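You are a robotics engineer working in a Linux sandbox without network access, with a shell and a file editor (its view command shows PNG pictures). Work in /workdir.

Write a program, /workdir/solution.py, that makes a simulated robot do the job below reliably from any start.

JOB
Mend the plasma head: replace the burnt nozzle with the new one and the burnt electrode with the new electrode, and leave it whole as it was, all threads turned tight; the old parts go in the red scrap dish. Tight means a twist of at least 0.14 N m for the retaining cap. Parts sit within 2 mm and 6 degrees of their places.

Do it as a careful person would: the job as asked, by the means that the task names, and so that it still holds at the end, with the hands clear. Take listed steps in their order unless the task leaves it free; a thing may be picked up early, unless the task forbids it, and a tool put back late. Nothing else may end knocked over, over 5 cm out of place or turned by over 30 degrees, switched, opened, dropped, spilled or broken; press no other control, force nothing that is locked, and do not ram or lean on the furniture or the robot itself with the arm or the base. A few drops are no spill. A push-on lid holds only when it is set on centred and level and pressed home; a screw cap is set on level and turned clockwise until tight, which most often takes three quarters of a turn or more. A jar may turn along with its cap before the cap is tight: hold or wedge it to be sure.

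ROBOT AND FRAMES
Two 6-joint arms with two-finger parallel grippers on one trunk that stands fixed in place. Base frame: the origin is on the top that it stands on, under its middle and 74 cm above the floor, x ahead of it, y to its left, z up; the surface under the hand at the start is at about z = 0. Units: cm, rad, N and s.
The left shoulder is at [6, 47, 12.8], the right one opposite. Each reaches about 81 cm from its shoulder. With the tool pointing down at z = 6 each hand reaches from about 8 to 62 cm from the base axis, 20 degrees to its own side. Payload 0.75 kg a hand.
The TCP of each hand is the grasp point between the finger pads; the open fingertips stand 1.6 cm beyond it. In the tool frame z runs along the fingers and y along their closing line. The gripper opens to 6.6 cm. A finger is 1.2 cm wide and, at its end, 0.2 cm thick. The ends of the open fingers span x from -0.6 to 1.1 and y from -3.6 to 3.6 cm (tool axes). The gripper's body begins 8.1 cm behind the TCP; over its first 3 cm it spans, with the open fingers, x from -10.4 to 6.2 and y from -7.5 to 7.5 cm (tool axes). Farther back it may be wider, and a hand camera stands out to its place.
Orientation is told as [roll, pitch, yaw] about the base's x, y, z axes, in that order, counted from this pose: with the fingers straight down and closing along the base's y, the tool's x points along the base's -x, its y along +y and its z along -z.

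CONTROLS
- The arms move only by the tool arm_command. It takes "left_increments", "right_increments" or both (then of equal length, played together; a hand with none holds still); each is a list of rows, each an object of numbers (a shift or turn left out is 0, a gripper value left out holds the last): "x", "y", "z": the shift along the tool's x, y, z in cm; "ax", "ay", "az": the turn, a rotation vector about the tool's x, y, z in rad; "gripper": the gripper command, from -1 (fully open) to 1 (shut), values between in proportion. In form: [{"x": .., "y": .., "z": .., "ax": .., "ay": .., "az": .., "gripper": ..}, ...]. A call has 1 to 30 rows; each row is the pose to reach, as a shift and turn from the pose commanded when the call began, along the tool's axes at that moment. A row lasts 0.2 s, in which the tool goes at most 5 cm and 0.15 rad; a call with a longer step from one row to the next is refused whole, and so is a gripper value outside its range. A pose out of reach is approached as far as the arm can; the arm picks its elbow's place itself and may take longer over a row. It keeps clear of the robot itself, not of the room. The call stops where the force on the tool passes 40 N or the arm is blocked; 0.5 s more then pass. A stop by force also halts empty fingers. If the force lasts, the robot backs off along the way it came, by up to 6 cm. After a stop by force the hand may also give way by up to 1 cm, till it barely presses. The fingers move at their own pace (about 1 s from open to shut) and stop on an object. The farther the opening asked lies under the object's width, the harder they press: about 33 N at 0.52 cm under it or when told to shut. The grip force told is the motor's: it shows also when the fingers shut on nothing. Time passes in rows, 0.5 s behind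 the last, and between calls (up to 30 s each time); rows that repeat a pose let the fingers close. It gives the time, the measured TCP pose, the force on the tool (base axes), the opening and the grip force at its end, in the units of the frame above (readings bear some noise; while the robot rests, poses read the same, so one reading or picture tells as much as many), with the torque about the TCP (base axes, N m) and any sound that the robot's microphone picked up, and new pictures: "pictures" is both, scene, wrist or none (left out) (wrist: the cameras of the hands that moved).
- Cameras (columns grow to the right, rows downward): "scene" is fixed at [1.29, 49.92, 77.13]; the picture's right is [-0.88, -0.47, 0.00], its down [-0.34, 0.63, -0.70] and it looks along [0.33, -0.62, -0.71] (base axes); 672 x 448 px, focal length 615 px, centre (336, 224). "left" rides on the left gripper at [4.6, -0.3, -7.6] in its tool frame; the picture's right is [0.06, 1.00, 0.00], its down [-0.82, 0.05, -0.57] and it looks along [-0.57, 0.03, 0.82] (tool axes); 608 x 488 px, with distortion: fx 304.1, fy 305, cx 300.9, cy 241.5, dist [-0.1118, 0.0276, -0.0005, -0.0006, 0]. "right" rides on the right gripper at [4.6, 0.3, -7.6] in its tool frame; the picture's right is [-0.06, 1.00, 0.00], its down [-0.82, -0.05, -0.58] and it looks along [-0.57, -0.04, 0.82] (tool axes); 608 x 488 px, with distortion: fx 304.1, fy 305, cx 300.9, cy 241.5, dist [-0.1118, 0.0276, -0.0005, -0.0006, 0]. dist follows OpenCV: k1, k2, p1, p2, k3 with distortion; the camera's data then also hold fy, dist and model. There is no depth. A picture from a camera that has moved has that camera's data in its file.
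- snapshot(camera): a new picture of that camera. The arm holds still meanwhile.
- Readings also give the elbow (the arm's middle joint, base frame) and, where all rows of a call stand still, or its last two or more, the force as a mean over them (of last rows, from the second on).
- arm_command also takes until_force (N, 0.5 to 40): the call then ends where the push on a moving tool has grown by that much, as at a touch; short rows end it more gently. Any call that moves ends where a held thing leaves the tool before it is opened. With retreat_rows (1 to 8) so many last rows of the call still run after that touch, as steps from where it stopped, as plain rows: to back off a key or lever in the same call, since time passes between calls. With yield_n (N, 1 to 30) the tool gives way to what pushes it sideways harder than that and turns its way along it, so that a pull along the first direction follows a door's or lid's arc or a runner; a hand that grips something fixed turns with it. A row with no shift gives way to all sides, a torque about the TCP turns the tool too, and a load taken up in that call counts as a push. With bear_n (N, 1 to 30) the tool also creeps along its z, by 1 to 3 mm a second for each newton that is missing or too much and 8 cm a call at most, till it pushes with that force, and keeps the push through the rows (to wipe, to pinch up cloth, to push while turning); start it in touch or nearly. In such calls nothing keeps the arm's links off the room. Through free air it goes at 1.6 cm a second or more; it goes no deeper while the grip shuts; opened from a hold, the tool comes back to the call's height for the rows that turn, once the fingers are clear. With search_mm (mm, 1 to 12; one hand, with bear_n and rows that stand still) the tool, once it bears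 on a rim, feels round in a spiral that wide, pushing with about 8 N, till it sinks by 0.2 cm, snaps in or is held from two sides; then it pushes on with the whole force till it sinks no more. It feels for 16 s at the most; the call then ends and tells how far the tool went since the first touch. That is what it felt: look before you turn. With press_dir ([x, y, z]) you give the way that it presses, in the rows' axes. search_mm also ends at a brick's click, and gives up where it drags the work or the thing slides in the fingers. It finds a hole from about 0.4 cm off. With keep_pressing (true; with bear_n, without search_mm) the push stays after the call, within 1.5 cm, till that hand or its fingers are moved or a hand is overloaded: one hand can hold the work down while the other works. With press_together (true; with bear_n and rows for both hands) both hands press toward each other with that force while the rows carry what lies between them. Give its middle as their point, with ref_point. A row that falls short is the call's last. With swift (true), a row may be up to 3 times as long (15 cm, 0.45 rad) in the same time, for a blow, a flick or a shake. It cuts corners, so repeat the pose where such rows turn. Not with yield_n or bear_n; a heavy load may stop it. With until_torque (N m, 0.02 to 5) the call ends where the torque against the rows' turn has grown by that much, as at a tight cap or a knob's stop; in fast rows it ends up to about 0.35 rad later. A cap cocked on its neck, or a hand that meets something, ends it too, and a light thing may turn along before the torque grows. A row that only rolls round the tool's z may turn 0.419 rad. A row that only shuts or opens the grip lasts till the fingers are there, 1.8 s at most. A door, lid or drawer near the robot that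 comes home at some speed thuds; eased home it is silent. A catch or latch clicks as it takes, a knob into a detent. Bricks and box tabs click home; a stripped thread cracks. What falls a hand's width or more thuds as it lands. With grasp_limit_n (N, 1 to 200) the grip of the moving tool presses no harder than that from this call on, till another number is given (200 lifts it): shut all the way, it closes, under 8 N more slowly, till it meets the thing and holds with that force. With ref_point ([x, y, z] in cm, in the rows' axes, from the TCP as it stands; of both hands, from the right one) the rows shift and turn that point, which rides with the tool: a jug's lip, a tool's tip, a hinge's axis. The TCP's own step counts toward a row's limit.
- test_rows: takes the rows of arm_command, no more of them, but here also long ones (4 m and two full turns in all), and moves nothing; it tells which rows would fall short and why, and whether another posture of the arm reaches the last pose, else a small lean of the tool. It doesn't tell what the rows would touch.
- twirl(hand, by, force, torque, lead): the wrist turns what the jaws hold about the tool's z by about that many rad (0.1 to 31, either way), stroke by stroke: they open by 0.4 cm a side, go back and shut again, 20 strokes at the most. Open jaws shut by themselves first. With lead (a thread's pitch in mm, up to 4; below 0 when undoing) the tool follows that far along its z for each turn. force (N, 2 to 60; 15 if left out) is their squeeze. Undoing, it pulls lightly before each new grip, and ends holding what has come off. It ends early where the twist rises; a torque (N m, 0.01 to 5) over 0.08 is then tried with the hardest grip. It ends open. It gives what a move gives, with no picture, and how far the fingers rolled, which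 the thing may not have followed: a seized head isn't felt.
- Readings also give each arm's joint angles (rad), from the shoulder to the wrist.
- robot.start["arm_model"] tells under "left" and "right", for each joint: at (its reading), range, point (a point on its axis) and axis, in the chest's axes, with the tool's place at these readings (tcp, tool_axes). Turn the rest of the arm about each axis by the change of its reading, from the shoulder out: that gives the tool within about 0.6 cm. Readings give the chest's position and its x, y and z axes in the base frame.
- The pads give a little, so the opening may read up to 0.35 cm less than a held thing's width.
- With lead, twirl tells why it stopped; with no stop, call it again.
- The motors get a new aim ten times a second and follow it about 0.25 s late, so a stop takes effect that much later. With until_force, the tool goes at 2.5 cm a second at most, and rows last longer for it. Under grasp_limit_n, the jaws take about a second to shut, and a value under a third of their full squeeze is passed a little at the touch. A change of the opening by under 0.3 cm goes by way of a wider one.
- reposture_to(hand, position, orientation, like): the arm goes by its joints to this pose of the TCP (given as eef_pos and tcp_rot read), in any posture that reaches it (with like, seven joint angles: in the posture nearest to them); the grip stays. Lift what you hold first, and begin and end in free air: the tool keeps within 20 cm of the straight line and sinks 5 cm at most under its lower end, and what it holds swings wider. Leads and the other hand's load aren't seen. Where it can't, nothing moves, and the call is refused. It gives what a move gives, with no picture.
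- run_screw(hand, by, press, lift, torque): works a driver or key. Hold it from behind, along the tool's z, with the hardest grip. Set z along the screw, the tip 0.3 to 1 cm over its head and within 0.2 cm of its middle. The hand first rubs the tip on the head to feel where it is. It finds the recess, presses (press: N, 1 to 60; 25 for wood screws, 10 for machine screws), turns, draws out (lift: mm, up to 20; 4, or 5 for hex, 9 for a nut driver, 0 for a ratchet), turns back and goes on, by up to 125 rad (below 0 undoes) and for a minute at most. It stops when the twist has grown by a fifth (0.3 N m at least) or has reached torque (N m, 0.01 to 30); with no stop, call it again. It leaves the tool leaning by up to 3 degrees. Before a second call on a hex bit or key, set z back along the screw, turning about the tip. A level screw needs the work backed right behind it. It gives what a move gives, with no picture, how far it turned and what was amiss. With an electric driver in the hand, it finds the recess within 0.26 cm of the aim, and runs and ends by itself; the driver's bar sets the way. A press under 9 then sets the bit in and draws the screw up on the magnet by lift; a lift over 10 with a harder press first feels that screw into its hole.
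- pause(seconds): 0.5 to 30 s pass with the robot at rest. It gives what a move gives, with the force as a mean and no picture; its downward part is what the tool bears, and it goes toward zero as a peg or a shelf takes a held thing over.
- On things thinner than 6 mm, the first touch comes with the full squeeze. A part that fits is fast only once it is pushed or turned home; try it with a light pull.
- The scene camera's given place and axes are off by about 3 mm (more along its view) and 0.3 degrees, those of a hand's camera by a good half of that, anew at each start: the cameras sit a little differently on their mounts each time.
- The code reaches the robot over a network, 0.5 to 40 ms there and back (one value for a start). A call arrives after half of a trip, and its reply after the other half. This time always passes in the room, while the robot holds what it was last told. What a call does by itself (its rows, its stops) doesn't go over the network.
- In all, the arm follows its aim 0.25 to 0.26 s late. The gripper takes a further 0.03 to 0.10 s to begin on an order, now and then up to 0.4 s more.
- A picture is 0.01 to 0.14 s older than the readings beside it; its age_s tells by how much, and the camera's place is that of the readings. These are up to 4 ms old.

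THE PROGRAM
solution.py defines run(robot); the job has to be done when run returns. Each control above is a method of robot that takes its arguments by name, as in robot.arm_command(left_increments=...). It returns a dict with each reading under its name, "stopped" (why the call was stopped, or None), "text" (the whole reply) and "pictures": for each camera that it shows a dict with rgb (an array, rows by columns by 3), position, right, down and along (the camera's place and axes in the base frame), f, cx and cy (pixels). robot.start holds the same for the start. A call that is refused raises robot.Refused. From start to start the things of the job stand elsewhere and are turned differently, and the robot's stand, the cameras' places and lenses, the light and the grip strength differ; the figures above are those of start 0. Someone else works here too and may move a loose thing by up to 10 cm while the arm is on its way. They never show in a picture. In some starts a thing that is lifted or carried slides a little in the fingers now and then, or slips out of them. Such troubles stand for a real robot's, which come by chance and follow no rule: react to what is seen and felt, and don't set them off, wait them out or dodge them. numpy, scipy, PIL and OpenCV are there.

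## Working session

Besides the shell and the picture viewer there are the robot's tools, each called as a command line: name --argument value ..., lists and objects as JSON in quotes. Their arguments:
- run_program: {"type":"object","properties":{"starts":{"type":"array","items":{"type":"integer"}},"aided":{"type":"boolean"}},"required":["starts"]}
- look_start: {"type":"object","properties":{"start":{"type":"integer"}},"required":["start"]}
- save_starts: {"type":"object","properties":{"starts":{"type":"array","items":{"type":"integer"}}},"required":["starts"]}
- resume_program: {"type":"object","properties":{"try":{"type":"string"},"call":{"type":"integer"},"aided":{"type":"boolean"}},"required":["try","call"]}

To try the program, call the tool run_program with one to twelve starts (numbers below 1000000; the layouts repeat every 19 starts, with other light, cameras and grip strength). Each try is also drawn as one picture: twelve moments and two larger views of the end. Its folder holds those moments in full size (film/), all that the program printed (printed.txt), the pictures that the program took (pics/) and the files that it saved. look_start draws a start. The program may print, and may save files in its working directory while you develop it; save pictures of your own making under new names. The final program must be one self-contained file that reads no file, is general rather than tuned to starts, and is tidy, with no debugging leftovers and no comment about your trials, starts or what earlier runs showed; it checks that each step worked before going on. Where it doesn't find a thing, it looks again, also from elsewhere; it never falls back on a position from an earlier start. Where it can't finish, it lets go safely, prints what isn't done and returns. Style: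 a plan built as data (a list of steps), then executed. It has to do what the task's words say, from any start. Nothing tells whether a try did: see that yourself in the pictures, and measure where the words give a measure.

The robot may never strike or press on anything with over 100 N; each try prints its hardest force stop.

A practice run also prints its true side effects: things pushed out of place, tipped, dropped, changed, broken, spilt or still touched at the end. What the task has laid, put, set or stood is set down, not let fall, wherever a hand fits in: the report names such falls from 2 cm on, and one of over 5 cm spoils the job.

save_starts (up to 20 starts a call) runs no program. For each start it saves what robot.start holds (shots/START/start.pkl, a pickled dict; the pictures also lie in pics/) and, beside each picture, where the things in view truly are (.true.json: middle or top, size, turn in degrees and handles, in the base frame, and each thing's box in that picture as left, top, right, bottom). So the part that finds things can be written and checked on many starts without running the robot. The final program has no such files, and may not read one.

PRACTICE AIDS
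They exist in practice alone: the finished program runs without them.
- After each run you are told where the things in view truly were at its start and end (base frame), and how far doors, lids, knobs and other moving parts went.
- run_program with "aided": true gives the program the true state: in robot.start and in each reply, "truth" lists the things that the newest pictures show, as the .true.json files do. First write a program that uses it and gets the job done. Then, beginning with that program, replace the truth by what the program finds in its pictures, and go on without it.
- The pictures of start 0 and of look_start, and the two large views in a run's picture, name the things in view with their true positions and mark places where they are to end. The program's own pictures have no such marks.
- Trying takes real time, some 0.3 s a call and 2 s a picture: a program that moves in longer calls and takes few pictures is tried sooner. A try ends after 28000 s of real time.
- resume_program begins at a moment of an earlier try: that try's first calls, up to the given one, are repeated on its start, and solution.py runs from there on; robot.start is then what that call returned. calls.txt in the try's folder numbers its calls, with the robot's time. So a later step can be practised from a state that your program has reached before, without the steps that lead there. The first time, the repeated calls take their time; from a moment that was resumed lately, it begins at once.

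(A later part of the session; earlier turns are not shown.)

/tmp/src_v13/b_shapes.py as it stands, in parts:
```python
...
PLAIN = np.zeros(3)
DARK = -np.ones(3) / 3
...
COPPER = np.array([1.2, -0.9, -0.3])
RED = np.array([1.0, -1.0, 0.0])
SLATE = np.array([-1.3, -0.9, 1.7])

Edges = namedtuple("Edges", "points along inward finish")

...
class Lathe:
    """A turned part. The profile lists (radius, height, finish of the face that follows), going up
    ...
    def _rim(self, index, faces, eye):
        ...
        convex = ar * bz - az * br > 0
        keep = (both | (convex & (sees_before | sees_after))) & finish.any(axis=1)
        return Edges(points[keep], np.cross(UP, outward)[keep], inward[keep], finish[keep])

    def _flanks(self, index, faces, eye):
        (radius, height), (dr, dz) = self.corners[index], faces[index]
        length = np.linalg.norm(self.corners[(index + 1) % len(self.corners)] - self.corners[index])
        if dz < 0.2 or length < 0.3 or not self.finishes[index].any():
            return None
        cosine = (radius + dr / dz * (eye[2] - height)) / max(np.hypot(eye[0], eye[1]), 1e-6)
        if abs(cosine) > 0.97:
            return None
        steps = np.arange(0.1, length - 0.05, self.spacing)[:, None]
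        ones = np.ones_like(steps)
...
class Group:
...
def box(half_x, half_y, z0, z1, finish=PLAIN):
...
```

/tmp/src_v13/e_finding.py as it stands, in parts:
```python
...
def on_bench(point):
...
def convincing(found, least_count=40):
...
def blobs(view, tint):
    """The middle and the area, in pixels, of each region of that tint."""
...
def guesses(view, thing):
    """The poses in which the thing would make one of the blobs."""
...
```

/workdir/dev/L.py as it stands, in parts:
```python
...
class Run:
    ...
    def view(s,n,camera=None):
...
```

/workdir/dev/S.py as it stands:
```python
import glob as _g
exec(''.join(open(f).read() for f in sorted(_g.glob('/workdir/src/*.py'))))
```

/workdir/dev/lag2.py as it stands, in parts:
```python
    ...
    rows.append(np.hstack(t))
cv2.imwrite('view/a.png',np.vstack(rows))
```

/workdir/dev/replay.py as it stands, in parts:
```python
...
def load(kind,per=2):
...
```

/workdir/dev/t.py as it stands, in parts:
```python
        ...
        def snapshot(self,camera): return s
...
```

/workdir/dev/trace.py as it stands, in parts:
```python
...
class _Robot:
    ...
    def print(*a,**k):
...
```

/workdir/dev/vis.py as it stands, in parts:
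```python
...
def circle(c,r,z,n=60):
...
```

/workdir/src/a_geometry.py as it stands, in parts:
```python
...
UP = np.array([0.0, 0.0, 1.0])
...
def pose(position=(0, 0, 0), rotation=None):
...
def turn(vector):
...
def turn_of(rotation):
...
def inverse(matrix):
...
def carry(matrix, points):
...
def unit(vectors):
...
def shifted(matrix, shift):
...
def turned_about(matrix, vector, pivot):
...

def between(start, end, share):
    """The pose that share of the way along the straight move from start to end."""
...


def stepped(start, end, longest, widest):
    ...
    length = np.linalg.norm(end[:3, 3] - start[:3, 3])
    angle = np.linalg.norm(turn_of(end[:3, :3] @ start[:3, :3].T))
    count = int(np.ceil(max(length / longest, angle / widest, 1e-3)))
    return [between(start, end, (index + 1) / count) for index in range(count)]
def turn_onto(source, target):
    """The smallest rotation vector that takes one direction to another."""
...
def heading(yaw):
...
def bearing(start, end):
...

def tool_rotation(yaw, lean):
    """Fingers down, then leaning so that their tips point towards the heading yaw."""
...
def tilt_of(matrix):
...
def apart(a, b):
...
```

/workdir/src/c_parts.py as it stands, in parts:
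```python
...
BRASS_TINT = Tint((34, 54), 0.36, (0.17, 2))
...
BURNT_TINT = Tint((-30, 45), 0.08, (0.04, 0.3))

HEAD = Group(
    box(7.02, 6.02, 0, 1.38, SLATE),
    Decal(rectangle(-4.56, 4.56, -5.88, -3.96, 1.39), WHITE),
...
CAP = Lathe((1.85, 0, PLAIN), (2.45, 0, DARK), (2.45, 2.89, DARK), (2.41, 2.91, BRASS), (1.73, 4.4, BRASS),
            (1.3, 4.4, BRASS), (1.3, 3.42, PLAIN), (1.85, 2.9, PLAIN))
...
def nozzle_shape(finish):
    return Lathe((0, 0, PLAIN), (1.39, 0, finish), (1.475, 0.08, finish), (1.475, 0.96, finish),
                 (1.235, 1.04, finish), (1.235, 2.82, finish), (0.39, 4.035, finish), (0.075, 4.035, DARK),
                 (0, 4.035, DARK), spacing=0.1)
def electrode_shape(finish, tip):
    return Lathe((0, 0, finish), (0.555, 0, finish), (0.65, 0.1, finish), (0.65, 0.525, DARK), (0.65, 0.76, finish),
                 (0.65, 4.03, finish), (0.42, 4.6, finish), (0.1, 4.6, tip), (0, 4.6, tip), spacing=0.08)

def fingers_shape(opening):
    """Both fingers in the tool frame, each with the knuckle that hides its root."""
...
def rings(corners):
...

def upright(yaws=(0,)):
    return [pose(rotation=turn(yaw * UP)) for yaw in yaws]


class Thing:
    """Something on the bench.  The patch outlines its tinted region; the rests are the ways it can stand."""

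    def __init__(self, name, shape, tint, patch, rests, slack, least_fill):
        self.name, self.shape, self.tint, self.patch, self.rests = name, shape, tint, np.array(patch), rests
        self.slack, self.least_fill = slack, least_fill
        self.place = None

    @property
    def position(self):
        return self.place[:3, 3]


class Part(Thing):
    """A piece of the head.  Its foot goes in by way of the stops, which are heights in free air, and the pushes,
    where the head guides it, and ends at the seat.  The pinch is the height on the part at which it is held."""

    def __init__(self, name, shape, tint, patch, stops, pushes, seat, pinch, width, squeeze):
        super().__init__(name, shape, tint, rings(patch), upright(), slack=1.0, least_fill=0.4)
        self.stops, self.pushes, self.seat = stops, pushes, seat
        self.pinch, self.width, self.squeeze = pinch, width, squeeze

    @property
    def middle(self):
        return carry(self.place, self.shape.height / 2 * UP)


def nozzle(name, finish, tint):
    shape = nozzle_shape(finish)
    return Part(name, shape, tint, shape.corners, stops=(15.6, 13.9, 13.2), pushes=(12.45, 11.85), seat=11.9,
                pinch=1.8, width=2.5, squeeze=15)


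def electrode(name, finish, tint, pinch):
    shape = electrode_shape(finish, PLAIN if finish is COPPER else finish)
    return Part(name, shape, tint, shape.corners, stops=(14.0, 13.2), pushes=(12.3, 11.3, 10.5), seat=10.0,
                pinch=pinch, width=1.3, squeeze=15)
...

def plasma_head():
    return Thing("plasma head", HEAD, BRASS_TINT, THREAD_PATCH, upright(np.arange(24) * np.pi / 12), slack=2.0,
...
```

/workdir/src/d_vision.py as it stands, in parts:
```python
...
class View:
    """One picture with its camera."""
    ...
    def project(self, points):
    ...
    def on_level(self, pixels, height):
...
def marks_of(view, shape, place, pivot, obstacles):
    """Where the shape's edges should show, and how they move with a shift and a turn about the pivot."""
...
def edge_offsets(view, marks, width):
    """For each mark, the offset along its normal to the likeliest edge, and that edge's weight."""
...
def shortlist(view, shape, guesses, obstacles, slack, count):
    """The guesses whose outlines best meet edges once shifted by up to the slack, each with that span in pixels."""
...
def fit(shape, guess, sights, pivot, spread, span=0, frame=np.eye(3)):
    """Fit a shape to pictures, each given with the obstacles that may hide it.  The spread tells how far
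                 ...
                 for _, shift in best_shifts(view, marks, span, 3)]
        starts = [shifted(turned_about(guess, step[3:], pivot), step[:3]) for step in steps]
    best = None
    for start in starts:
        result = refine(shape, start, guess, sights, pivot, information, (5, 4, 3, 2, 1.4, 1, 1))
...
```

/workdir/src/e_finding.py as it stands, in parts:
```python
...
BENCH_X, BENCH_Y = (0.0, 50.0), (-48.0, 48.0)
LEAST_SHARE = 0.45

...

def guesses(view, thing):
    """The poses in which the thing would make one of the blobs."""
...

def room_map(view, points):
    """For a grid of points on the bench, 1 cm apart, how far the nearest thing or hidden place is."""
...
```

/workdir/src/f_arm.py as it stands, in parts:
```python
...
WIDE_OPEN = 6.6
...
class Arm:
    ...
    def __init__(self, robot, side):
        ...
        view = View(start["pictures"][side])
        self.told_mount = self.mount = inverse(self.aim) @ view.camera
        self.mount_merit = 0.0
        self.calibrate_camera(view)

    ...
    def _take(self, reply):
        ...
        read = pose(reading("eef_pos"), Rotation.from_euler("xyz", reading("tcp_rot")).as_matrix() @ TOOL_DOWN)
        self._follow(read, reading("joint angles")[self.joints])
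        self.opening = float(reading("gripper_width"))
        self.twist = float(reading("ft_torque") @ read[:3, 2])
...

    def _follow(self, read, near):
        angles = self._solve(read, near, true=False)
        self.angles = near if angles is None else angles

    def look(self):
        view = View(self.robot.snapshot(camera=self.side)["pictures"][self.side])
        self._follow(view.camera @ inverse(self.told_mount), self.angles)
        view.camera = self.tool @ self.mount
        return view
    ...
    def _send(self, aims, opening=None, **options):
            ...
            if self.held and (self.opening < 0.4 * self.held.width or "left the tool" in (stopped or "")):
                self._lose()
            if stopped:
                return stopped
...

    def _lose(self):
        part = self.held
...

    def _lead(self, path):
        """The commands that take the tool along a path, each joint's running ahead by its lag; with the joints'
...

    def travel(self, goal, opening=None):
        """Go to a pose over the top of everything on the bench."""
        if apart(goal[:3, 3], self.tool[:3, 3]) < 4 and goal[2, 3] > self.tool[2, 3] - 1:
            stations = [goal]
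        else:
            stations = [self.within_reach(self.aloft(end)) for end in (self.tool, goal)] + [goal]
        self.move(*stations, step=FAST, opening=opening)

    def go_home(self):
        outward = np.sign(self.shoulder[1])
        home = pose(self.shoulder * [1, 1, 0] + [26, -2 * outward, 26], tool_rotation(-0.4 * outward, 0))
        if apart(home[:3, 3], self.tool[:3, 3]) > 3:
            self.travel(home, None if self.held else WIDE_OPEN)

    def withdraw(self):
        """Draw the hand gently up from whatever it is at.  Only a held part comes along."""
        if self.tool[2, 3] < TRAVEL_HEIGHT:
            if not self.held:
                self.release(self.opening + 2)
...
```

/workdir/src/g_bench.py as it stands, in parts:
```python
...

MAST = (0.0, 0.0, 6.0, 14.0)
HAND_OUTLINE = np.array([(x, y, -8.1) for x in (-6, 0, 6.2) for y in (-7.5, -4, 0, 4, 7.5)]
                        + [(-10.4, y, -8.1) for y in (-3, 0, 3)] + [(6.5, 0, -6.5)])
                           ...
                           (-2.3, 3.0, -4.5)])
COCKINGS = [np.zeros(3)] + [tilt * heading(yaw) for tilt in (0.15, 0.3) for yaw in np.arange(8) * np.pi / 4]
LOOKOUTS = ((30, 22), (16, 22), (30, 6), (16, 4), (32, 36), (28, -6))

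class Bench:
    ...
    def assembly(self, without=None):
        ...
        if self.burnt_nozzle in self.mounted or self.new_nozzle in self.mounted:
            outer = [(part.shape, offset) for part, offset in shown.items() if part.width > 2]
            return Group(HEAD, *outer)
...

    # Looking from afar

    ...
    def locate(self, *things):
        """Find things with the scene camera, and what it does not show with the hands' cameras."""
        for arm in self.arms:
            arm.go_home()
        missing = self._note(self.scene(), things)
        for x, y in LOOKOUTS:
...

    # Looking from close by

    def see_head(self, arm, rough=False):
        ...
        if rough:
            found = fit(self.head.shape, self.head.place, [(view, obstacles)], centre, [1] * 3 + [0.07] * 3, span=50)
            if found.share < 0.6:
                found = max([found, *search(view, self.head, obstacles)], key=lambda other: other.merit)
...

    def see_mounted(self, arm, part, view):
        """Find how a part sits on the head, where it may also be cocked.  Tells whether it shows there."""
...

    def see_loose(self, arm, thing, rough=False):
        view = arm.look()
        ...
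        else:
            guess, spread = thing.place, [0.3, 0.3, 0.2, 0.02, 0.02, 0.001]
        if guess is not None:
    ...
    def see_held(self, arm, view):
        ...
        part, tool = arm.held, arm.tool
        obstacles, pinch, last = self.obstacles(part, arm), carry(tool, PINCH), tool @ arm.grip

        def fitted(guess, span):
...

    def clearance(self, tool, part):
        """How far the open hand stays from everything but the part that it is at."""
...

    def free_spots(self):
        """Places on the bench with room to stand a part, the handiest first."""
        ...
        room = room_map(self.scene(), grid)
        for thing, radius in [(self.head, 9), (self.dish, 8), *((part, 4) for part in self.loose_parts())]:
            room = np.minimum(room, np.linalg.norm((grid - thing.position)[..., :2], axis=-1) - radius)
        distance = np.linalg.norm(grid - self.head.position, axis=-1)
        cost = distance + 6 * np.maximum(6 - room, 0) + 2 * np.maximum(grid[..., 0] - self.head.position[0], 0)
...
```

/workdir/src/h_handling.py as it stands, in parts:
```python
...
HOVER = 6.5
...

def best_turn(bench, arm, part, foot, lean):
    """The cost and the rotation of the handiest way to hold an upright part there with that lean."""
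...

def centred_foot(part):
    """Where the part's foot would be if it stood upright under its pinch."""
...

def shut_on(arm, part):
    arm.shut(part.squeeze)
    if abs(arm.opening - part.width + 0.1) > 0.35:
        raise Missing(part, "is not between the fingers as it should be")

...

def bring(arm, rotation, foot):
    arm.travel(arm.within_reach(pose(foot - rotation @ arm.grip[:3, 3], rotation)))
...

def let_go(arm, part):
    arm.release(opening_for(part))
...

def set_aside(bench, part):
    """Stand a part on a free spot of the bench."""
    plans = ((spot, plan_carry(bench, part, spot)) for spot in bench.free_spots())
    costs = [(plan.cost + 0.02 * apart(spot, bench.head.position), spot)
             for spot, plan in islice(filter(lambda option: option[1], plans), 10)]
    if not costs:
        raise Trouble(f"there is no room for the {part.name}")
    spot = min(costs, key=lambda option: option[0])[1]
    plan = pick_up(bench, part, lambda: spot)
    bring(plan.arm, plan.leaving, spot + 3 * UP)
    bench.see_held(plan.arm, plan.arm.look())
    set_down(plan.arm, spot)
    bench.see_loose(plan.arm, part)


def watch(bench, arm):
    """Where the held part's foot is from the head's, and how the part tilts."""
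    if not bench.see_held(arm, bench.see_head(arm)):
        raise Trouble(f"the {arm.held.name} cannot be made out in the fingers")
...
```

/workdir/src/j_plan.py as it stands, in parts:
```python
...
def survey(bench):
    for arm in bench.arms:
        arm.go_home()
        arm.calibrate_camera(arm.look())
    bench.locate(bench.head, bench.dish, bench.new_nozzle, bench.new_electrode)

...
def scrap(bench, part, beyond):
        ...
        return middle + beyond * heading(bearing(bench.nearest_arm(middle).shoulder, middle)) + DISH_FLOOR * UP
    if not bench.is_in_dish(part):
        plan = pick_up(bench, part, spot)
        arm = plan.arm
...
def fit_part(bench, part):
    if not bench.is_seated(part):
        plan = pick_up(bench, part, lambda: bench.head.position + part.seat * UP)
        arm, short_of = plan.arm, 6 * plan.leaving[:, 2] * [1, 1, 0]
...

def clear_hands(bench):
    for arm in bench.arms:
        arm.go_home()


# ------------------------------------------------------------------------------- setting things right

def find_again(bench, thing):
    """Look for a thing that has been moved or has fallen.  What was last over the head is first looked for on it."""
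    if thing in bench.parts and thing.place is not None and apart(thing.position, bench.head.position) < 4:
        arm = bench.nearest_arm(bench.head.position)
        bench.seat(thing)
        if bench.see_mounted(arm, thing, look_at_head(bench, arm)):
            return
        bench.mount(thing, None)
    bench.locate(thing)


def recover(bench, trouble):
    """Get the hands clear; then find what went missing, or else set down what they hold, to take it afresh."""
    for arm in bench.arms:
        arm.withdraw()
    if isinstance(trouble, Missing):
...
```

View /workdir/start0/pics/000_scene.png

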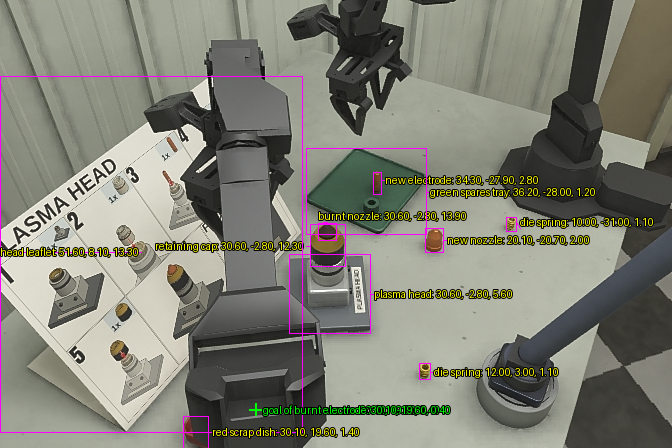

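```bash
cd /workdir && rm -rf /tmp/src_v14 && cp -r src /tmp/src_v14 && python3 - <<'EOF'
import re
def sub(f,a,b,n=1):
    p='src/'+f; s=open(p).read(); assert s.count(a)>=1,(f,a); assert n==0 or s.count(a)==n,(f,a,s.count(a)); open(p,'w').write(s.replace(a,b))
# bands seen edge-on
sub('b_shapes.py','''        keep = (both | (convex & (sees_before | sees_after))) & finish.any(axis=1)
        return Edges(points[keep], np.cross(UP, outward)[keep], inward[keep], finish[keep])
''','''        keep = (both | (convex & (sees_before | sees_after))) & finish.any(axis=1)
        along = np.cross(UP, outward)
        across = unit(np.cross(along, sight)) / np.linalg.norm(eye - points, axis=1)[:, None]
        for face in filter(self._is_band, (index - 1, index)):
            dr, dz = self.corners[face + 1] - self.corners[face]
            keep &= np.abs(np.sum((dr * outward + dz * UP) * across, axis=1)) > NARROWEST_BAND
        return Edges(points[keep], along[keep], inward[keep], finish[keep])

    def _is_band(self, face):
        finishes = self.finishes[face - 1:face + 2]
        return len(finishes) == 3 and (finishes[0] == finishes[2]).all() and (finishes[0] != finishes[1]).any()
''')
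sub('b_shapes.py','''SLATE = np.array([-1.3, -0.9, 1.7])
''','''SLATE = np.array([-1.3, -0.9, 1.7])
NARROWEST_BAND = 0.008
''')
sub('c_parts.py','''    return Lathe((0, 0, PLAIN), (1.39, 0, finish), (1.475, 0.08, finish), (1.475, 0.96, finish),
                 (1.235, 1.04, finish), (1.235, 2.82, finish), (0.39, 4.035, finish), (0.075, 4.035, DARK),''',
'''    return Lathe((0, 0, PLAIN), (1.38, 0, finish), (1.465, 0.08, finish), (1.465, 0.96, finish),
                 (1.225, 1.04, finish), (1.225, 2.82, finish), (0.38, 4.035, finish), (0.075, 4.035, DARK),''')
sub('c_parts.py','''    return Lathe((0, 0, finish), (0.555, 0, finish), (0.65, 0.1, finish), (0.65, 0.525, DARK), (0.65, 0.76, finish),
                 (0.65, 4.03, finish), (0.42, 4.6, finish), (0.1, 4.6, tip), (0, 4.6, tip), spacing=0.08)''',
'''    return Lathe((0, 0, finish), (0.54, 0, finish), (0.63, 0.1, finish), (0.63, 0.53, DARK), (0.63, 0.76, finish),
                 (0.63, 4.0, finish), (0.39, 4.6, finish), (0.1, 4.6, tip), (0, 4.6, tip), spacing=0.08)''')
sub('d_vision.py','''        starts = [shifted(turned_about(guess, step[3:], pivot), step[:3]) for step in steps]
''','''        starts = [shifted(turned_about(guess, step[3:], pivot), step[:3]) for step in steps]
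        starts.insert(1, guess)
''')
sub('f_arm.py','''        self.told_mount = self.mount = inverse(self.aim) @ view.camera
        self.mount_merit = 0.0
''','''        self.mount, self.mount_merit = inverse(self.aim) @ view.camera, 0.0
''')
sub('f_arm.py','''        self._follow(read, reading("joint angles")[self.joints])
''','''        told = reading("joint angles")[self.joints]
        solved = self._solve(read, told, true=False)
        self.angles = told if solved is None else solved
''')
sub('f_arm.py','''    def _follow(self, read, near):
        angles = self._solve(read, near, true=False)
        self.angles = near if angles is None else angles

''','')
sub('f_arm.py','''        self._follow(view.camera @ inverse(self.told_mount), self.angles)
''','')
EOF
cat > dev/headfit.py <<'EOF'
import sys; sys.path.insert(0,'/workdir/dev')
from L import *
for name in sys.argv[1:]:
    r=Run(name); out={}
    for f in r.fits:
        if not f[1].startswith('see_held<watch') : continue
        n,_,_,place,cam,tool,g0,opening,head=f
        kind='el' if opening<2 else 'no' if opening<3.5 else 'cap'
        if len(out.get(kind,[]))>=5: continue
        v=r.view(n,cam); shp={'el':S.electrode_shape(S.COPPER,S.PLAIN),'no':S.nozzle_shape(S.COPPER),'cap':S.CAP}[kind]
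        ob=[(S.fingers_shape(opening),tool),(shp,place),(S.SWIRL_RING,head)]
        if kind=='cap': ob.append((S.nozzle_shape(S.COPPER),head@S.pose(11.9*S.UP)))
        row=[]
        for nb in (0,0.008):
            S.NARROWEST_BAND=nb
            g=S.fit(S.HEAD,head,[(v,ob)],tool[:3,3],[0.2]*3+[0.012,0.012,0.04]); row+=[g.share,g.count,np.degrees(S.tilt_of(g.place))]
        out.setdefault(kind,[]).append(row)
    print(name,*['| %s %s'%(k,np.mean(v,0)) for k,v in out.items()])
EOF
python3 dev/headfit.py 014_start13 014_start15 014_start22 014_start4 014_start25
python3 - <<'EOF'
import json,glob
for s in range(19):
    T=json.load(open(f'/workdir/shots/{s}/pics/000_scene.true.json'))
    T=T if isinstance(T,list) else T.get('things',T)
    print(s,*['%s %s'%(t['name'].split()[-1],[round(x) for x in t['centre'][:2]]) for t in T if 'centre' in t and t['name'].split()[-1] in('leaflet','head','dish','tray')])
print([t for t in T if 'leaflet' in t['name']])
EOF
```

```text
014_start13 | el [  0.89 182.8    0.01   0.91 170.     0.01] | no [  0.69 206.6    0.01   0.8  187.8    0.03] | cap [  0.51 110.75   0.06   0.54  80.25   0.07]
014_start15
014_start22 | el [  0.91 227.8    0.01   0.92 211.4    0.01] | no [  0.88 307.6    0.01   0.95 265.     0.01] | cap [  0.86 218.8    0.04   0.96 182.8    0.12]
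014_start4 | el [  0.91 200.8    0.01   0.92 184.6    0.02] | no [  0.89 200.     0.03   0.9  192.2    0.04] | cap [  0.79 193.     0.02   0.86 154.     0.2 ]
014_start25 | el [  0.9 330.6   0.    0.9 297.6   0. ] | no [  0.92 163.8    0.03   0.92 153.4    0.03] | cap [  0.9  231.4    0.01   0.94 181.     0.08]
0 head [31, -3] leaflet [52, 8] dish [30, 20] tray [36, -28]
1 head [37, 8] tray [34, -13] dish [28, 28] leaflet [59, 11]
2 head [26, 5] tray [33, -15] leaflet [56, 17] dish [26, 29]
3 head [36, 8] tray [38, -16] dish [36, 30] leaflet [61, 7]
4 head [34, 10] dish [32, 28] tray [34, -16] leaflet [61, 11]
5 head [36, -1] dish [25, 19] tray [26, -26] leaflet [59, 0]
6 head [41, 11] tray [34, -13] dish [24, 13] leaflet [60, 5]
7 head [35, 8] tray [35, -14] dish [24, 27] leaflet [60, 14]
8 head [38, -2] tray [24, -26] dish [29, 21] leaflet [60, -5]
9 head [24, -2] dish [34, 21] leaflet [59, -3] tray [34, -28]
10 head [32, -1] tray [32, -24] dish [25, 21] leaflet [57, -10]
11 head [34, -1] tray [33, -27] dish [26, 21] leaflet [58, -4]
12 head [38, -1] dish [26, 19] tray [35, -25] leaflet [58, -5]
13 head [39, 7] dish [27, 26] tray [29, -18] leaflet [60, 10]
14 head [40, 8] tray [34, -11] dish [25, 26] leaflet [60, 9]
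15 head [21, 2] dish [28, 18] leaflet [55, 8] tray [38, -28]
16 head [30, 10] dish [36, 31] leaflet [56, 6] tray [28, -18]
17 head [36, -1] dish [31, 20] tray [34, -25] leaflet [62, -4]
18 head [22, 7] tray [27, -17] dish [27, 30] leaflet [61, 19]
[{'name': 'head leaflet', 'centre': [61.0, 18.7, 13.3], 'size': [42.0, 19.3, 26.5], 'yaw': -87.0, 'tilt': 0, 'foot_top_z': [0.0, 26.5], 'box': [166, 11, 370, 132]}]
```

```bash
cd /workdir && cat > /tmp/hv.py <<'EOF'
import sys; sys.path.insert(0,'/workdir/dev')
from L import *
r=Run('014_start13'); tiles=[]
for f in r.fits:
    if not f[1].startswith('see_held<watch') or f[7]<3.5: continue
    n,_,_,place,cam,tool,g0,opening,head=f
    v=r.view(n,cam); ob=[(S.fingers_shape(opening),tool),(S.CAP,place),(S.SWIRL_RING,head),(S.nozzle_shape(S.COPPER),head@S.pose(11.9*S.UP))]
    g=S.fit(S.HEAD,head,[(v,ob)],tool[:3,3],[0.2]*3+[0.012,0.012,0.04])
    m=S.marks_of(v,S.HEAD,g.place,tool[:3,3],ob); off,w=S.edge_offsets(v,m,1)
    im=np.clip(v.rgb,0,255).astype(np.uint8)[...,::-1].copy()
    for p,ok in zip(m.pixels,(abs(off)<1)&(w>.15)): cv2.circle(im,tuple(np.round(p).astype(int)),1,(0,255,0) if ok else (0,0,255),-1)
    print(n,g.share,g.count,place[:3,3]-head[:3,3]); tiles.append(im)
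cv2.imwrite('view/a.png',np.hstack([tiles[0],tiles[3]]))
EOF
python3 /tmp/hv.py
```

```text
406 0.5894039735099338 89 [ 0.11  0.11 16.78]
408 0.5104895104895105 73 [ 0.14 -0.   14.55]
436 0.554140127388535 87 [ 0.07  0.09 16.73]
438 0.496551724137931 72 [ 0.02 -0.06 14.71]
```

View /workdir/view/a.png

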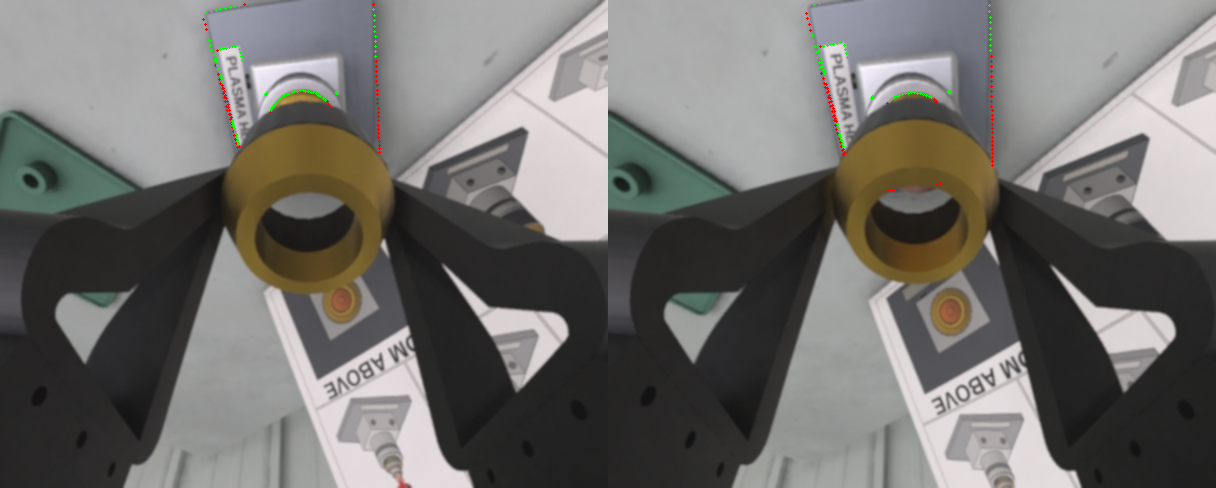

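```bash
cd /workdir && cat > /tmp/ed.py <<'EOF'
def sub(f,a,b,n=1):
    p='/workdir/src/'+f; s=open(p).read(); assert s.count(a)>=1,(f,a); assert n==0 or s.count(a)==n,(f,a,s.count(a)); open(p,'w').write(s.replace(a,b))
def swap(f,start,end,new):
    p='/workdir/src/'+f; s=open(p).read(); assert s.count(start)==1,(f,start,s.count(start)); i=s.index(start); j=len(s) if end is None else s.index(end,i+1); open(p,'w').write(s[:i]+new+s[j:])
EOF
python3 - <<'EOF'
import sys; sys.path.insert(0,'/tmp')
from ed import *
sub('a_geometry.py','''def tool_rotation(yaw, lean):''','''def wrapped(angle):
    return (angle + np.pi) % (2 * np.pi) - np.pi


def tool_rotation(yaw, lean):''')
sub('a_geometry.py','''    angle = np.linalg.norm(turn_of(end[:3, :3] @ start[:3, :3].T))
    count = int(np.ceil(max(length / longest, angle / widest, 1e-3)))''','''    count = int(np.ceil(max(length / longest, angle_between(start, end) / widest, 1e-3)))''')
sub('a_geometry.py','''def between(start, end, share):''','''def angle_between(start, end):
    return float(np.linalg.norm(turn_of(end[:3, :3] @ start[:3, :3].T)))


def between(start, end, share):''')

swap('c_parts.py','def upright(','def plasma_head','''def upright(yaws=(0,)):
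    return [pose(rotation=turn(yaw * UP)) for yaw in yaws]


def lying(shape, droop):
    """The poses of a turned part on its side, with its tip that far down."""
    side = pose(rotation=turn([0, np.pi / 2 + droop, 0]))
    side[2, 3] = -carry(side, rings(shape.corners))[:, 2].min()
    return [spin @ side for spin in upright(np.arange(24) * np.pi / 12)]


class Thing:
    """Something on the bench.  The patch outlines its tinted region; the rests are the ways it can stand."""

    def __init__(self, name, shape, tint, patch, rests, slack, least_fill):
        self.name, self.shape, self.tint, self.patch, self.rests = name, shape, tint, np.array(patch), rests
        self.slack, self.least_fill = slack, least_fill
        self.place = None

    @property
    def position(self):
        return self.place[:3, 3]


class Part(Thing):
    """A piece of the head.  Its foot goes in by way of the stops, which are heights in free air, and the pushes,
    where the head guides it, and ends at the seat.  The pinch is the height on the part at which it is held.
    The righting is the tool's lean to take it off its side, and that to leave it on its foot."""

    def __init__(self, name, shape, tint, patch, stops, pushes, seat, pinch, width, squeeze, righting, droop=0.0):
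        super().__init__(name, shape, tint, rings(patch), upright(), slack=1.0, least_fill=0.4)
        self.stops, self.pushes, self.seat = stops, pushes, seat
        self.pinch, self.width, self.squeeze = pinch, width, squeeze
        self.righting, self.droop = righting, droop

    @property
    def middle(self):
        return carry(self.place, self.shape.height / 2 * UP)

    @property
    def is_burnt(self):
        return self.tint is BURNT_TINT

    @property
    def is_hollow(self):
        return self.width > 2

    @property
    def is_lying(self):
        return tilt_of(self.place) > 1

    def may_have_fallen(self):
        self.rests = upright() + lying(self.shape, self.droop)


def nozzle(name, finish, tint):
    shape = nozzle_shape(finish)
    return Part(name, shape, tint, shape.corners, stops=(15.6, 13.9, 13.2), pushes=(12.45, 11.85), seat=11.9,
                pinch=1.8, width=2.5, squeeze=15, righting=(-0.62, 0.8), droop=0.128)


def electrode(name, finish, tint, pinch):
    shape = electrode_shape(finish, PLAIN if finish is COPPER else finish)
    return Part(name, shape, tint, shape.corners, stops=(14.0, 13.2), pushes=(12.3, 11.3, 10.5), seat=10.0,
                pinch=pinch, width=1.3, squeeze=15, righting=(-0.6, 0.97))


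def retaining_cap():
    return Part("retaining cap", CAP, BRASS_TINT, CAP.corners[3:5], stops=(16.9, 14.6, 13.3),
                pushes=(12.0, 11.1, 10.5), seat=10.55, pinch=1.4, width=4.9, squeeze=20, righting=(-0.65, 0.7))


''')
sub('c_parts.py','''HEAD = Group(
    box(7.02, 6.02, 0, 1.38, SLATE),''','''BASE_PLATE = (7.02, 6.02, 1.38)
HEAD = Group(
    box(*BASE_PLATE[:2], 0, BASE_PLATE[2], SLATE),''')

swap('e_finding.py','def guesses(','def room_map','''def guesses(view, thing, ground):
    """The poses in which the thing would make one of the blobs.  The ground tells the height of what is under it."""
    for pixel, area in blobs(view, thing.tint):
        for rest in thing.rests:
            middle = carry(rest, thing.patch.mean(axis=0))
            spot = view.on_level(pixel, middle[2] + ground(view.on_level(pixel, middle[2])[0]))[0]
            if on_bench(spot):
                guess = shifted(rest, spot - middle)
                outline = cv2.convexHull(view.project(carry(guess, thing.patch)).astype(np.float32))
                fill = area / max(cv2.contourArea(outline), 1.0)
                if thing.least_fill < fill < 1.6:
                    yield guess


def search(view, thing, obstacles=(), ground=lambda point: 0.0):
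    """The fits of a thing anywhere in a picture, the best first."""
    spread = [thing.slack, thing.slack, 0.4, 0.02, 0.02, 0.2]
    trials = shortlist(view, thing.shape, guesses(view, thing, ground), (), thing.slack, 8)
    fits = [fit(thing.shape, guess, [(view, obstacles)], guess[:3, 3], spread, span) for guess, span in trials]
    return sorted(filter(convincing, fits), key=lambda found: -found.merit)


''')
sub('e_finding.py','LEAST_SHARE = 0.45','LEAST_SHARE, SURE_SHARE = 0.45, 0.7')

sub('f_arm.py','''                self._lose()
''','''                self._lose(aims[:first + 30])
''')
swap('f_arm.py','    def _lose(self):','    def _lead','''    def _lose(self, aims):
        """The held part is gone.  It left about five rows before the arm came to rest."""
        part, reached = self.held, np.argmin([np.linalg.norm((aim - self.tool)[:3, 3]) for aim in aims])
        part.place, self.held, self.grip = aims[max(reached - 5, 0)] @ self.grip, None, None
        raise Missing(part, "has slipped out of the fingers")

''')
swap('f_arm.py','    def travel(','    def go_home','''    def travel(self, goal, opening=None):
        """Go to a pose over the top of everything on the bench.  A wide turn goes by way of the wrist's middle."""
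        start = self.tool
        if apart(goal[:3, 3], start[:3, 3]) < 4 and goal[2, 3] > start[2, 3] - 1 and angle_between(start, goal) < 0.7:
            return self.move(goal, step=FAST, opening=opening)
        stations = [self.aloft(start), self.aloft(goal)]
        if angle_between(start, goal) > 1.6:
            halfway = between(*stations, 0.5)[:3, 3]
            stations.insert(1, pose(halfway, tool_rotation(bearing(self.shoulder, halfway), 0)))
        return self.move(*map(self.within_reach, stations), goal, step=FAST, opening=opening)

    def stand_off(self, point, lean):
        """Go to where the camera has a wide view of that point of the bench."""
        towards = bearing(self.shoulder, point)
        place = point * [1, 1, 0] - max(4.0, apart(self.shoulder, point) - 57) * heading(towards) + 23 * UP
        self.travel(self.within_reach(pose(place, tool_rotation(towards, lean))), None if self.held else WIDE_OPEN)

''')

sub('g_bench.py','MAST = (0.0, 0.0, 6.0, 14.0)\n','''Block = namedtuple("Block", "place half_x half_y rounding top")
MAST = Block(pose(), 0, 0, 6.0, 14.0)
''')
sub('g_bench.py','LOOKOUTS = ((30, 22), (16, 22), (30, 6), (16, 4), (32, 36), (28, -6))','LOOKOUTS = ((34, 20), (19, 20), (34, 2), (19, 2), (36, 36), (30, -10))')
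sub('g_bench.py','if part.width > 2]','if part.is_hollow]')
swap('g_bench.py','    # Looking from afar','    # Looking from close by','''    def ground(self, point):
        """The height of what a part would rest on there."""
        on_plate = (np.abs(carry(inverse(self.head.place), point)[:2]) < BASE_PLATE[:2]).all()
        return BASE_PLATE[2] if on_plate else 0.0

    def make_way(self, arm=None):
        for other in self.arms:
            if other is not arm:
                other.go_home()

    # Looking from afar

    def scene(self):
        self.make_way()
        return View(self.robot.snapshot(camera="scene")["pictures"]["scene"])

    def spot(self, view, thing, arm=None):
        """Look for a thing all over a picture, passing over what is known to be another."""
        obstacles = self.obstacles(thing, arm)
        if thing not in self.parts:
            return next(iter(search(view, thing, obstacles)), None)
        others = [part for part in self.loose_parts() if part is not thing]
        for found in search(view, thing, obstacles, self.ground):
            middle = carry(found.place, thing.shape.height / 2 * UP)
            if found.share > 0.8 or all(apart(middle, other.middle) > other.shape.radius + 0.5 for other in others):
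                return found
        return None

    def locate(self, *things):
        """Find things with the scene camera, and what it does not show with the hands' cameras."""
        view = self.scene()
        for thing in things:
            self._note(thing, self.spot(view, thing) or self._look_round(thing))

    def trace(self, part):
        """Find a part that has been moved or has fallen."""
        part.may_have_fallen()
        self._note(part, self._look_round(part))

    def _look_round(self, thing):
        """The best fit of a thing from the hands' cameras, which begin where it last was."""
        lookouts = [(arm, np.array([x, np.sign(arm.shoulder[1]) * y, 0])) for x, y in LOOKOUTS for arm in self.arms]
        if thing.place is not None:
            lookouts.sort(key=lambda lookout: apart(lookout[1], thing.position))
            lookouts.insert(0, (self.nearest_arm(thing.position), thing.position))
        finds = []
        for arm, point in lookouts:
            self.make_way(arm)
            arm.stand_off(point, -0.1)
            finds += filter(None, [self.spot(arm.look(), thing, arm)])
            if finds and finds[-1].share > SURE_SHARE:
                break
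        return max(finds, key=lambda found: found.share, default=None)

    def _note(self, thing, found):
        if found is None:
            raise Missing(thing, "is nowhere to be seen")
        if thing is self.head:
            self.put_head(pose(found.place[:3, 3] * [1, 1, 0], turn(bearing((0, 0), found.place[:2, 0]) * UP)))
        else:
            thing.place = found.place

''')
sub('g_bench.py','''            found = fit(self.head.shape, self.head.place, [(view, obstacles)], centre, [1] * 3 + [0.07] * 3, span=50)
''','''            spread = [1] * 3 + [0.03 if arm.levelled else 0.07] * 2 + [0.07]
            found = fit(self.head.shape, self.head.place, [(view, obstacles)], centre, spread, span=50)
''')
swap('g_bench.py','    def see_mounted(','    def see_loose','''    def see_mounted(self, arm, part, view, maybe_cocked=False):
        """Find how a part sits on the head.  Tells whether it shows there."""
        obstacles = self.obstacles(part, arm)

        def fitted(guess, span, sideways, tilt):
            return fit(part.shape, guess, [(view, obstacles)], carry(guess, 1.5 * UP),
                       [sideways, sideways, 0.4, tilt, tilt, 0.001], span)
        found = fitted(part.place, 12, 0.04, 0.03)
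        if maybe_cocked and found.share < SURE_SHARE:
            others = [self.head.place @ turned_about(pose(height * UP), tilt, (height + 2) * UP)
                      for height in part.seat + np.arange(0, 2.2, 0.7) for tilt in COCKINGS]
            trials = [fitted(*trial, 0.15, 0.08) for trial in shortlist(view, part.shape, others, obstacles, 0.3, 5)]
            found = max([found, *(trial for trial in trials if trial.share > 0.6)], key=lambda trial: trial.merit)
        if convincing(found):
            self.mount(part, inverse(self.head.place) @ found.place)
        return convincing(found)

''')
sub('g_bench.py','[0.3, 0.3, 0.2, 0.02, 0.02, 0.001]','[0.3, 0.3, 0.2, 0.02, 0.02, 0.05]')
sub('g_bench.py','''        obstacles, pinch, last = self.obstacles(part, arm), carry(tool, PINCH), tool @ arm.grip
''','''        obstacles = self.obstacles(part) + [(fingers_shape(arm.opening - PAD_SHADOWS), tool)]
        pinch, last = carry(tool, PINCH), tool @ arm.grip
''')
sub('g_bench.py','COCKINGS = ','PAD_SHADOWS = 0.4\nCOCKINGS = ')
swap('g_bench.py','    def clearance(','    def free_spots','''    def blocks(self, without):
        """What stands on the bench, as boxes with rounded corners."""
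        head, dish = self.head.place, self.dish.place
        blocks = [MAST, Block(head, *BASE_PLATE[:2], 0, BASE_PLATE[2]), Block(head, 3.5, 3.5, 0, 5.0)]
        blocks += [Block(dish @ side @ pose((6.3, 0, 0)), 0.2, 6.5, 0, 2.8) for side in upright(np.arange(4) * np.pi / 2)]
        for part in self.loose_parts():
            if part is not without:
                radius, half = part.shape.radius, part.shape.height / 2
                along = pose(part.middle, turn(bearing((0, 0), part.place[:2, 2]) * UP))
                blocks.append(Block(along, half, radius, 0, part.middle[2] + radius) if part.is_lying
                              else Block(along, 0, 0, radius, part.middle[2] + half))
        return blocks

    def clearance(self, tool, part):
        """How far the open hand stays from everything but the part that it is at."""
        jaws = FINGER_OUTLINE + [0, opening_for(part) / 2, 0]
        points = carry(tool, np.vstack([HAND_OUTLINE, jaws, jaws * [1, -1, 1]]))
        blocks = self.blocks(without=part)
        if apart(carry(tool, PINCH), self.head.position) > 2:
            blocks.append(Block(self.head.place, 0, 0, 2.6, 16.0))
        gaps = []
        for block in blocks:
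            outside = np.abs(carry(inverse(block.place), points)[:, :2]) - (block.half_x, block.half_y)
            sideways = np.linalg.norm(outside.clip(0), axis=1) - block.rounding
            gaps.append(np.maximum(sideways, points[:, 2] - block.top).min())
        return float(min(gaps))

''')
sub('g_bench.py','''        for arm in self.arms:
            arm.go_home()
        grid =''','''        grid =''')
sub('g_bench.py','''        for thing, radius in [(self.head, 9), (self.dish, 8), *((part, 4) for part in self.loose_parts())]:
            room = np.minimum(room, np.linalg.norm((grid - thing.position)[..., :2], axis=-1) - radius)
''','''        taken = [(self.head.position, 9), (self.dish.position, 8), *((part.middle, 4) for part in self.loose_parts())]
        for point, radius in taken:
            room = np.minimum(room, np.linalg.norm((grid - point)[..., :2], axis=-1) - radius)
''')

swap('h_handling.py','def best_turn(','def centred_foot','''def best_turn(bench, arm, part, foot, lean, swings=SWINGS):
    """The cost and the rotation of the handiest way to have the fingers at a part there with that lean."""
    options = []
    rise = part.stops[0] - foot[2] if foot[2] > 9 else HOVER
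    for swing in swings:
        rotation = tool_rotation(bearing(arm.shoulder, foot) + swing, lean)
        tool = grasp_pose(part, foot, rotation)
        room = bench.clearance(tool, part)
        if room > 0.3:
            options.append((0.15 * abs(swing) + 0.3 * max(0, 2.5 - room), swing, tool))
    for cost, _, tool in sorted(options, key=lambda option: option[:2]):
        if arm.reaches(shifted(tool, rise * UP)) and arm.reaches(tool):
            return cost, tool[:3, :3]
    return None


def plan_carry(bench, part, target):
    """The arm and the tool rotations that take a part from where it is to rest on a point, or None."""
    holder = bench.holder(part)
    if holder:
        return plan_leaving(bench, holder, target)
    if part.is_lying:
        return plan_off_its_side(bench, part, target)
    best = None
    for lean in LEANS:
        for arm in sorted(bench.arms, key=lambda arm: apart(arm.shoulder, target)):
            if best and best.cost <= lean:
                return best
            leaving = best_turn(bench, arm, part, target, lean)
            taking = leaving and best_turn(bench, arm, part, centred_foot(part), lean)
            if taking and (best is None or lean + taking[0] + leaving[0] < best.cost):
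                best = Carry(lean + taking[0] + leaving[0], arm, taking[1], leaving[1])
    return best


def plan_leaving(bench, arm, target):
    """The part in the hand is left upright, unless it is held crosswise."""
    part, lean = arm.held, np.arctan2(-arm.grip[0, 2], -arm.grip[2, 2])
    if abs(lean) > 1.3:
        leaving = plan_laying(bench, arm, part, target)
    else:
        leaving = best_turn(bench, arm, part, target, lean if target[2] > 9 else min(lean, part.righting[1]))
    return leaving and Carry(leaving[0], arm, None, leaving[1])


def plan_laying(bench, arm, part, target):
    """A part that is still needed is laid across the arm's reach, from where it can be stood up."""
    foot = target + (part.shape.radius - part.pinch) * UP
    return best_turn(bench, arm, part, foot, 0, SWINGS if part.is_burnt else SWINGS[-4:])


def plan_off_its_side(bench, part, target):
    """A part that is still needed is stood up on the way if there is room for that.  Else it is left lying."""
    foot, axis = centred_foot(part), bearing((0, 0), part.place[:2, 2])
    plans = []
    for arm in bench.arms:
        swings = wrapped(axis - bearing(arm.shoulder, foot) + np.array([0, np.pi]))
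        if not part.is_burnt and abs(swings[0]) < 2.2 and on_bench(foot + 20 * heading(axis)):
            taking = best_turn(bench, arm, part, foot, part.righting[0], swings[:1])
            plans.append((0, arm, taking, taking and best_turn(bench, arm, part, target, part.righting[1])))
        taking = best_turn(bench, arm, part, foot, 0, swings[np.abs(swings) < 2.2])
        plans.append((3, arm, taking, taking and plan_laying(bench, arm, part, target)))
    return min((Carry(cost + taking[0] + leaving[0], arm, taking[1], leaving[1])
                for cost, arm, taking, leaving in plans if leaving), key=lambda plan: plan.cost, default=None)


def look_at_head(bench, arm):
    """Take a picture of the whole head, from which the arm also takes its bearings."""
    bench.make_way(arm)
    arm.stand_off(bench.head.position, 0.2)
    return bench.see_head(arm, rough=True)


def approach(bench, arm, part, rotation):
    """Bring the open hand over a part and look.  Tells whether the part is still about as it was."""
    expected = part.place
    if not arm.levelled:
        look_at_head(bench, arm)
    bench.make_way(arm)
    rise = max(part.stops[0] - part.position[2], 5) if part in bench.mounted else HOVER
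    arm.travel(arm.within_reach(grasp_pose(part, centred_foot(part) + rise * UP, rotation)), opening_for(part))
    sight(bench, arm, part, rough=True)
    return apart(part.position, expected[:3, 3]) < 2 and np.linalg.norm((part.place - expected)[:3, 2]) < 0.15


def pick_up(bench, part, target):
    """Get a part into a hand in such a way that it can be left at the target, which is given as a function.
    Gives the plan for that, or None if there is no such way."""
    for _ in range(4):
        plan = plan_carry(bench, part, target())
        if plan is None or plan.arm.held is part:
            return plan
        if approach(bench, plan.arm, part, plan.taking):
            close_in(bench, plan.arm, part, lambda: grasp_pose(part, centred_foot(part), plan.taking))
            grasp(plan.arm, part)
            lift(bench, plan.arm)
            return plan
    raise Trouble(f"the {part.name} does not stay in one place")


def fetch(bench, part, target):
    """Pick a part up for a target, first setting it aside if it has to be stood up or is too far off."""
    for _ in range(4):
        must_stand = part.is_lying and not part.is_burnt
        plan = None if must_stand else pick_up(bench, part, target)
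        if plan:
            return plan
        set_aside(bench, part)
    raise Trouble(f"the {part.name} cannot be carried there from where it is")


''')
sub('h_handling.py','''    shut_on(arm, part)
    arm.held, arm.grip = part, inverse(arm.tool) @ part.place
    arm.grip[1, 3] = 0
''','''    """Shut the fingers, which centres the part between them and turns it flat against them."""
    shut_on(arm, part)
    grip = inverse(arm.tool) @ part.place
    grip = turned_about(grip, turn_onto(grip[:3, 2], grip[:3, 2] * [1, 0, 1]), carry(grip, part.pinch * UP))
    grip[1, 3] = 0
    arm.held, arm.grip = part, grip
''')
swap('h_handling.py','def bring(','def let_go','''def resting_on(arm, rotation, point):
    """The tool pose with that rotation that has the held part's lowest edge just on a point."""
    place = pose(rotation=rotation) @ arm.grip
    x, y, _ = carry(place, arm.held.shape.height / 2 * UP)
    return pose(point - (x, y, carry(place, rings(arm.held.shape.corners))[:, 2].min()), rotation)


def bring(arm, rotation, point):
    arm.travel(arm.within_reach(resting_on(arm, rotation, point)))


def set_down(arm, rotation, point):
    """Lower the held part until it is borne, and let go."""
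    part = arm.held
    arm.settle(resting_on(arm, rotation, point + 0.9 * UP), sideways=0.3, height=0.2)
    above = arm.tool
    for depth in np.arange(0.5, 3.3, 0.3):
        arm.move(shifted(above, -depth * UP), step=CREEP, free=False)
        if arm.tool[2, 3] > above[2, 3] - depth + 0.3:
            break
    part.place = arm.tool @ arm.grip
    if not part.is_lying:
        part.place = pose(part.position)
    let_go(arm, part)


''')
swap('h_handling.py','def set_aside(','def watch(','''def set_aside(bench, part):
    """Leave a part on a free spot of the bench."""
    plans = ((spot, plan_carry(bench, part, spot)) for spot in bench.free_spots())
    costs = [(plan.cost + 0.02 * apart(spot, bench.head.position), spot)
             for spot, plan in islice(filter(lambda option: option[1], plans), 10)]
    spot = min(costs, key=lambda option: option[0])[1] if costs else None
    plan = pick_up(bench, part, lambda: spot) if costs else None
    if plan is None:
        raise Trouble(f"there is no way to set the {part.name} aside")
    arm = plan.arm
    bring(arm, plan.leaving, spot + 3 * UP)
    set_down(arm, plan.leaving, spot)
    if tilt_of(pose(rotation=-plan.leaving)) > 0.6:
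        arm.stand_off(spot, -0.1)
    bench.see_loose(arm, part, rough=True)


''')
swap('h_handling.py','def watch(',None,'''def watch(bench, arm, bias):
    """Where the held part's foot is from the head's, less the bias, and how the part tilts."""
    if not bench.see_held(arm, bench.see_head(arm)):
        raise Trouble(f"the {arm.held.name} cannot be made out in the fingers")
    return arm.held.position - bench.head.position - bias, tilt_of(arm.held.place)


def line_up(bench, arm, bias, height, sideways):
    for _ in range(5):
        arm.settle(erect_over(arm, bench.head.position + bias + height * UP), arm.grip[:3, 3], sideways, height=0.2)
        offset, tilt = watch(bench, arm, bias)
        if np.hypot(*offset[:2]) < sideways + 0.03 and tilt < 0.04:
            return


def push_home(bench, arm, bias):
    """Feed the held part down the head's axis.  Tells whether it went all the way."""
    for height in arm.held.pushes:
        for _ in range(2):
            arm.move(erect_over(arm, bench.head.position + bias + height * UP), step=CREEP, free=False)
            offset, tilt = watch(bench, arm, bias)
            if offset[2] < height + 0.28 or tilt > 0.12:
                break
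        if offset[2] > height + 0.28 or tilt > 0.12:
            return False
    return True


def insert(bench, arm):
    """Put the held part on the head.  The camera judges distance worst, so further tries aim farther and nearer."""
    part = arm.held
    bench.see_held(arm, bench.see_head(arm, rough=True))
    for height in part.stops[:-1]:
        line_up(bench, arm, np.zeros(3), height, 0.15)
    for bias in np.outer((0, 0.12, -0.12, 0, 0.25, -0.25), unit(-arm.tool[:3, 0] * [1, 1, 0])):
        line_up(bench, arm, bias, part.stops[-1], 0.06)
        if push_home(bench, arm, bias):
            bench.seat(part)
            let_go(arm, part)
            return
        arm.move(shifted(arm.tool, (part.stops[-1] - part.position[2]) * UP), step=0.5, free=False)
        watch(bench, arm, bias)
    raise Trouble(f"the {part.name} does not go in")


''')

swap('j_plan.py','''        plan = pick_up(bench, part, spot)''','''    if not bench.is_in_dish(part):
        raise''','''        plan = fetch(bench, part, spot)
        arm = plan.arm
        bring(arm, plan.leaving, spot() + 11 * UP)
        bench.see_loose(arm, bench.dish, rough=True)
        bring(arm, plan.leaving, spot() + 4 * UP)
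        bench.see_loose(arm, bench.dish)
        set_down(arm, plan.leaving, spot())
        bench.see_loose(arm, part)
''')
sub('j_plan.py','plan = pick_up(bench, part, lambda: bench.head','plan = fetch(bench, part, lambda: bench.head')
swap('j_plan.py','def clear_hands','def recover','''def clear_hands(bench):
    bench.make_way()


# ------------------------------------------------------------------------------- setting things right

def find_again(bench, thing):
    """Look for a thing that has been moved or has fallen.  A part last near the head is first looked for on it."""
    if thing not in bench.parts or thing.place is None:
        return bench.locate(thing)
    last = thing.place
    if apart(thing.position, bench.head.position) < 8:
        arm = bench.nearest_arm(bench.head.position)
        bench.seat(thing)
        if bench.see_mounted(arm, thing, look_at_head(bench, arm), maybe_cocked=thing.is_hollow):
            return None
        bench.mount(thing, None)
    thing.place = last
    return bench.trace(thing)


''')
sub('j_plan.py','''    for arm in bench.arms:
        arm.go_home()
        arm.calibrate_camera(arm.look())
''','''    bench.make_way()
    for arm in bench.arms:
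        arm.calibrate_camera(arm.look())
''')
EOF
grep -n "make_way\|erect_over" src/*.py | head -30; dev/build.sh
```

```text
src/g_bench.py:90:    def make_way(self, arm=None):
src/g_bench.py:98:        self.make_way()
src/g_bench.py:132:            self.make_way(arm)
src/h_handling.py:13:def erect_over(arm, foot):
src/h_handling.py:87:    bench.make_way(arm)
src/h_handling.py:97:    bench.make_way(arm)
src/h_handling.py:237:        arm.settle(erect_over(arm, bench.head.position + bias + height * UP), arm.grip[:3, 3], sideways, height=0.2)
src/h_handling.py:247:            arm.move(erect_over(arm, bench.head.position + bias + height * UP), step=CREEP, free=False)
src/j_plan.py:4:    bench.make_way()
src/j_plan.py:67:    bench.make_way()
1782 solution.py
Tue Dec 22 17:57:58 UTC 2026
```

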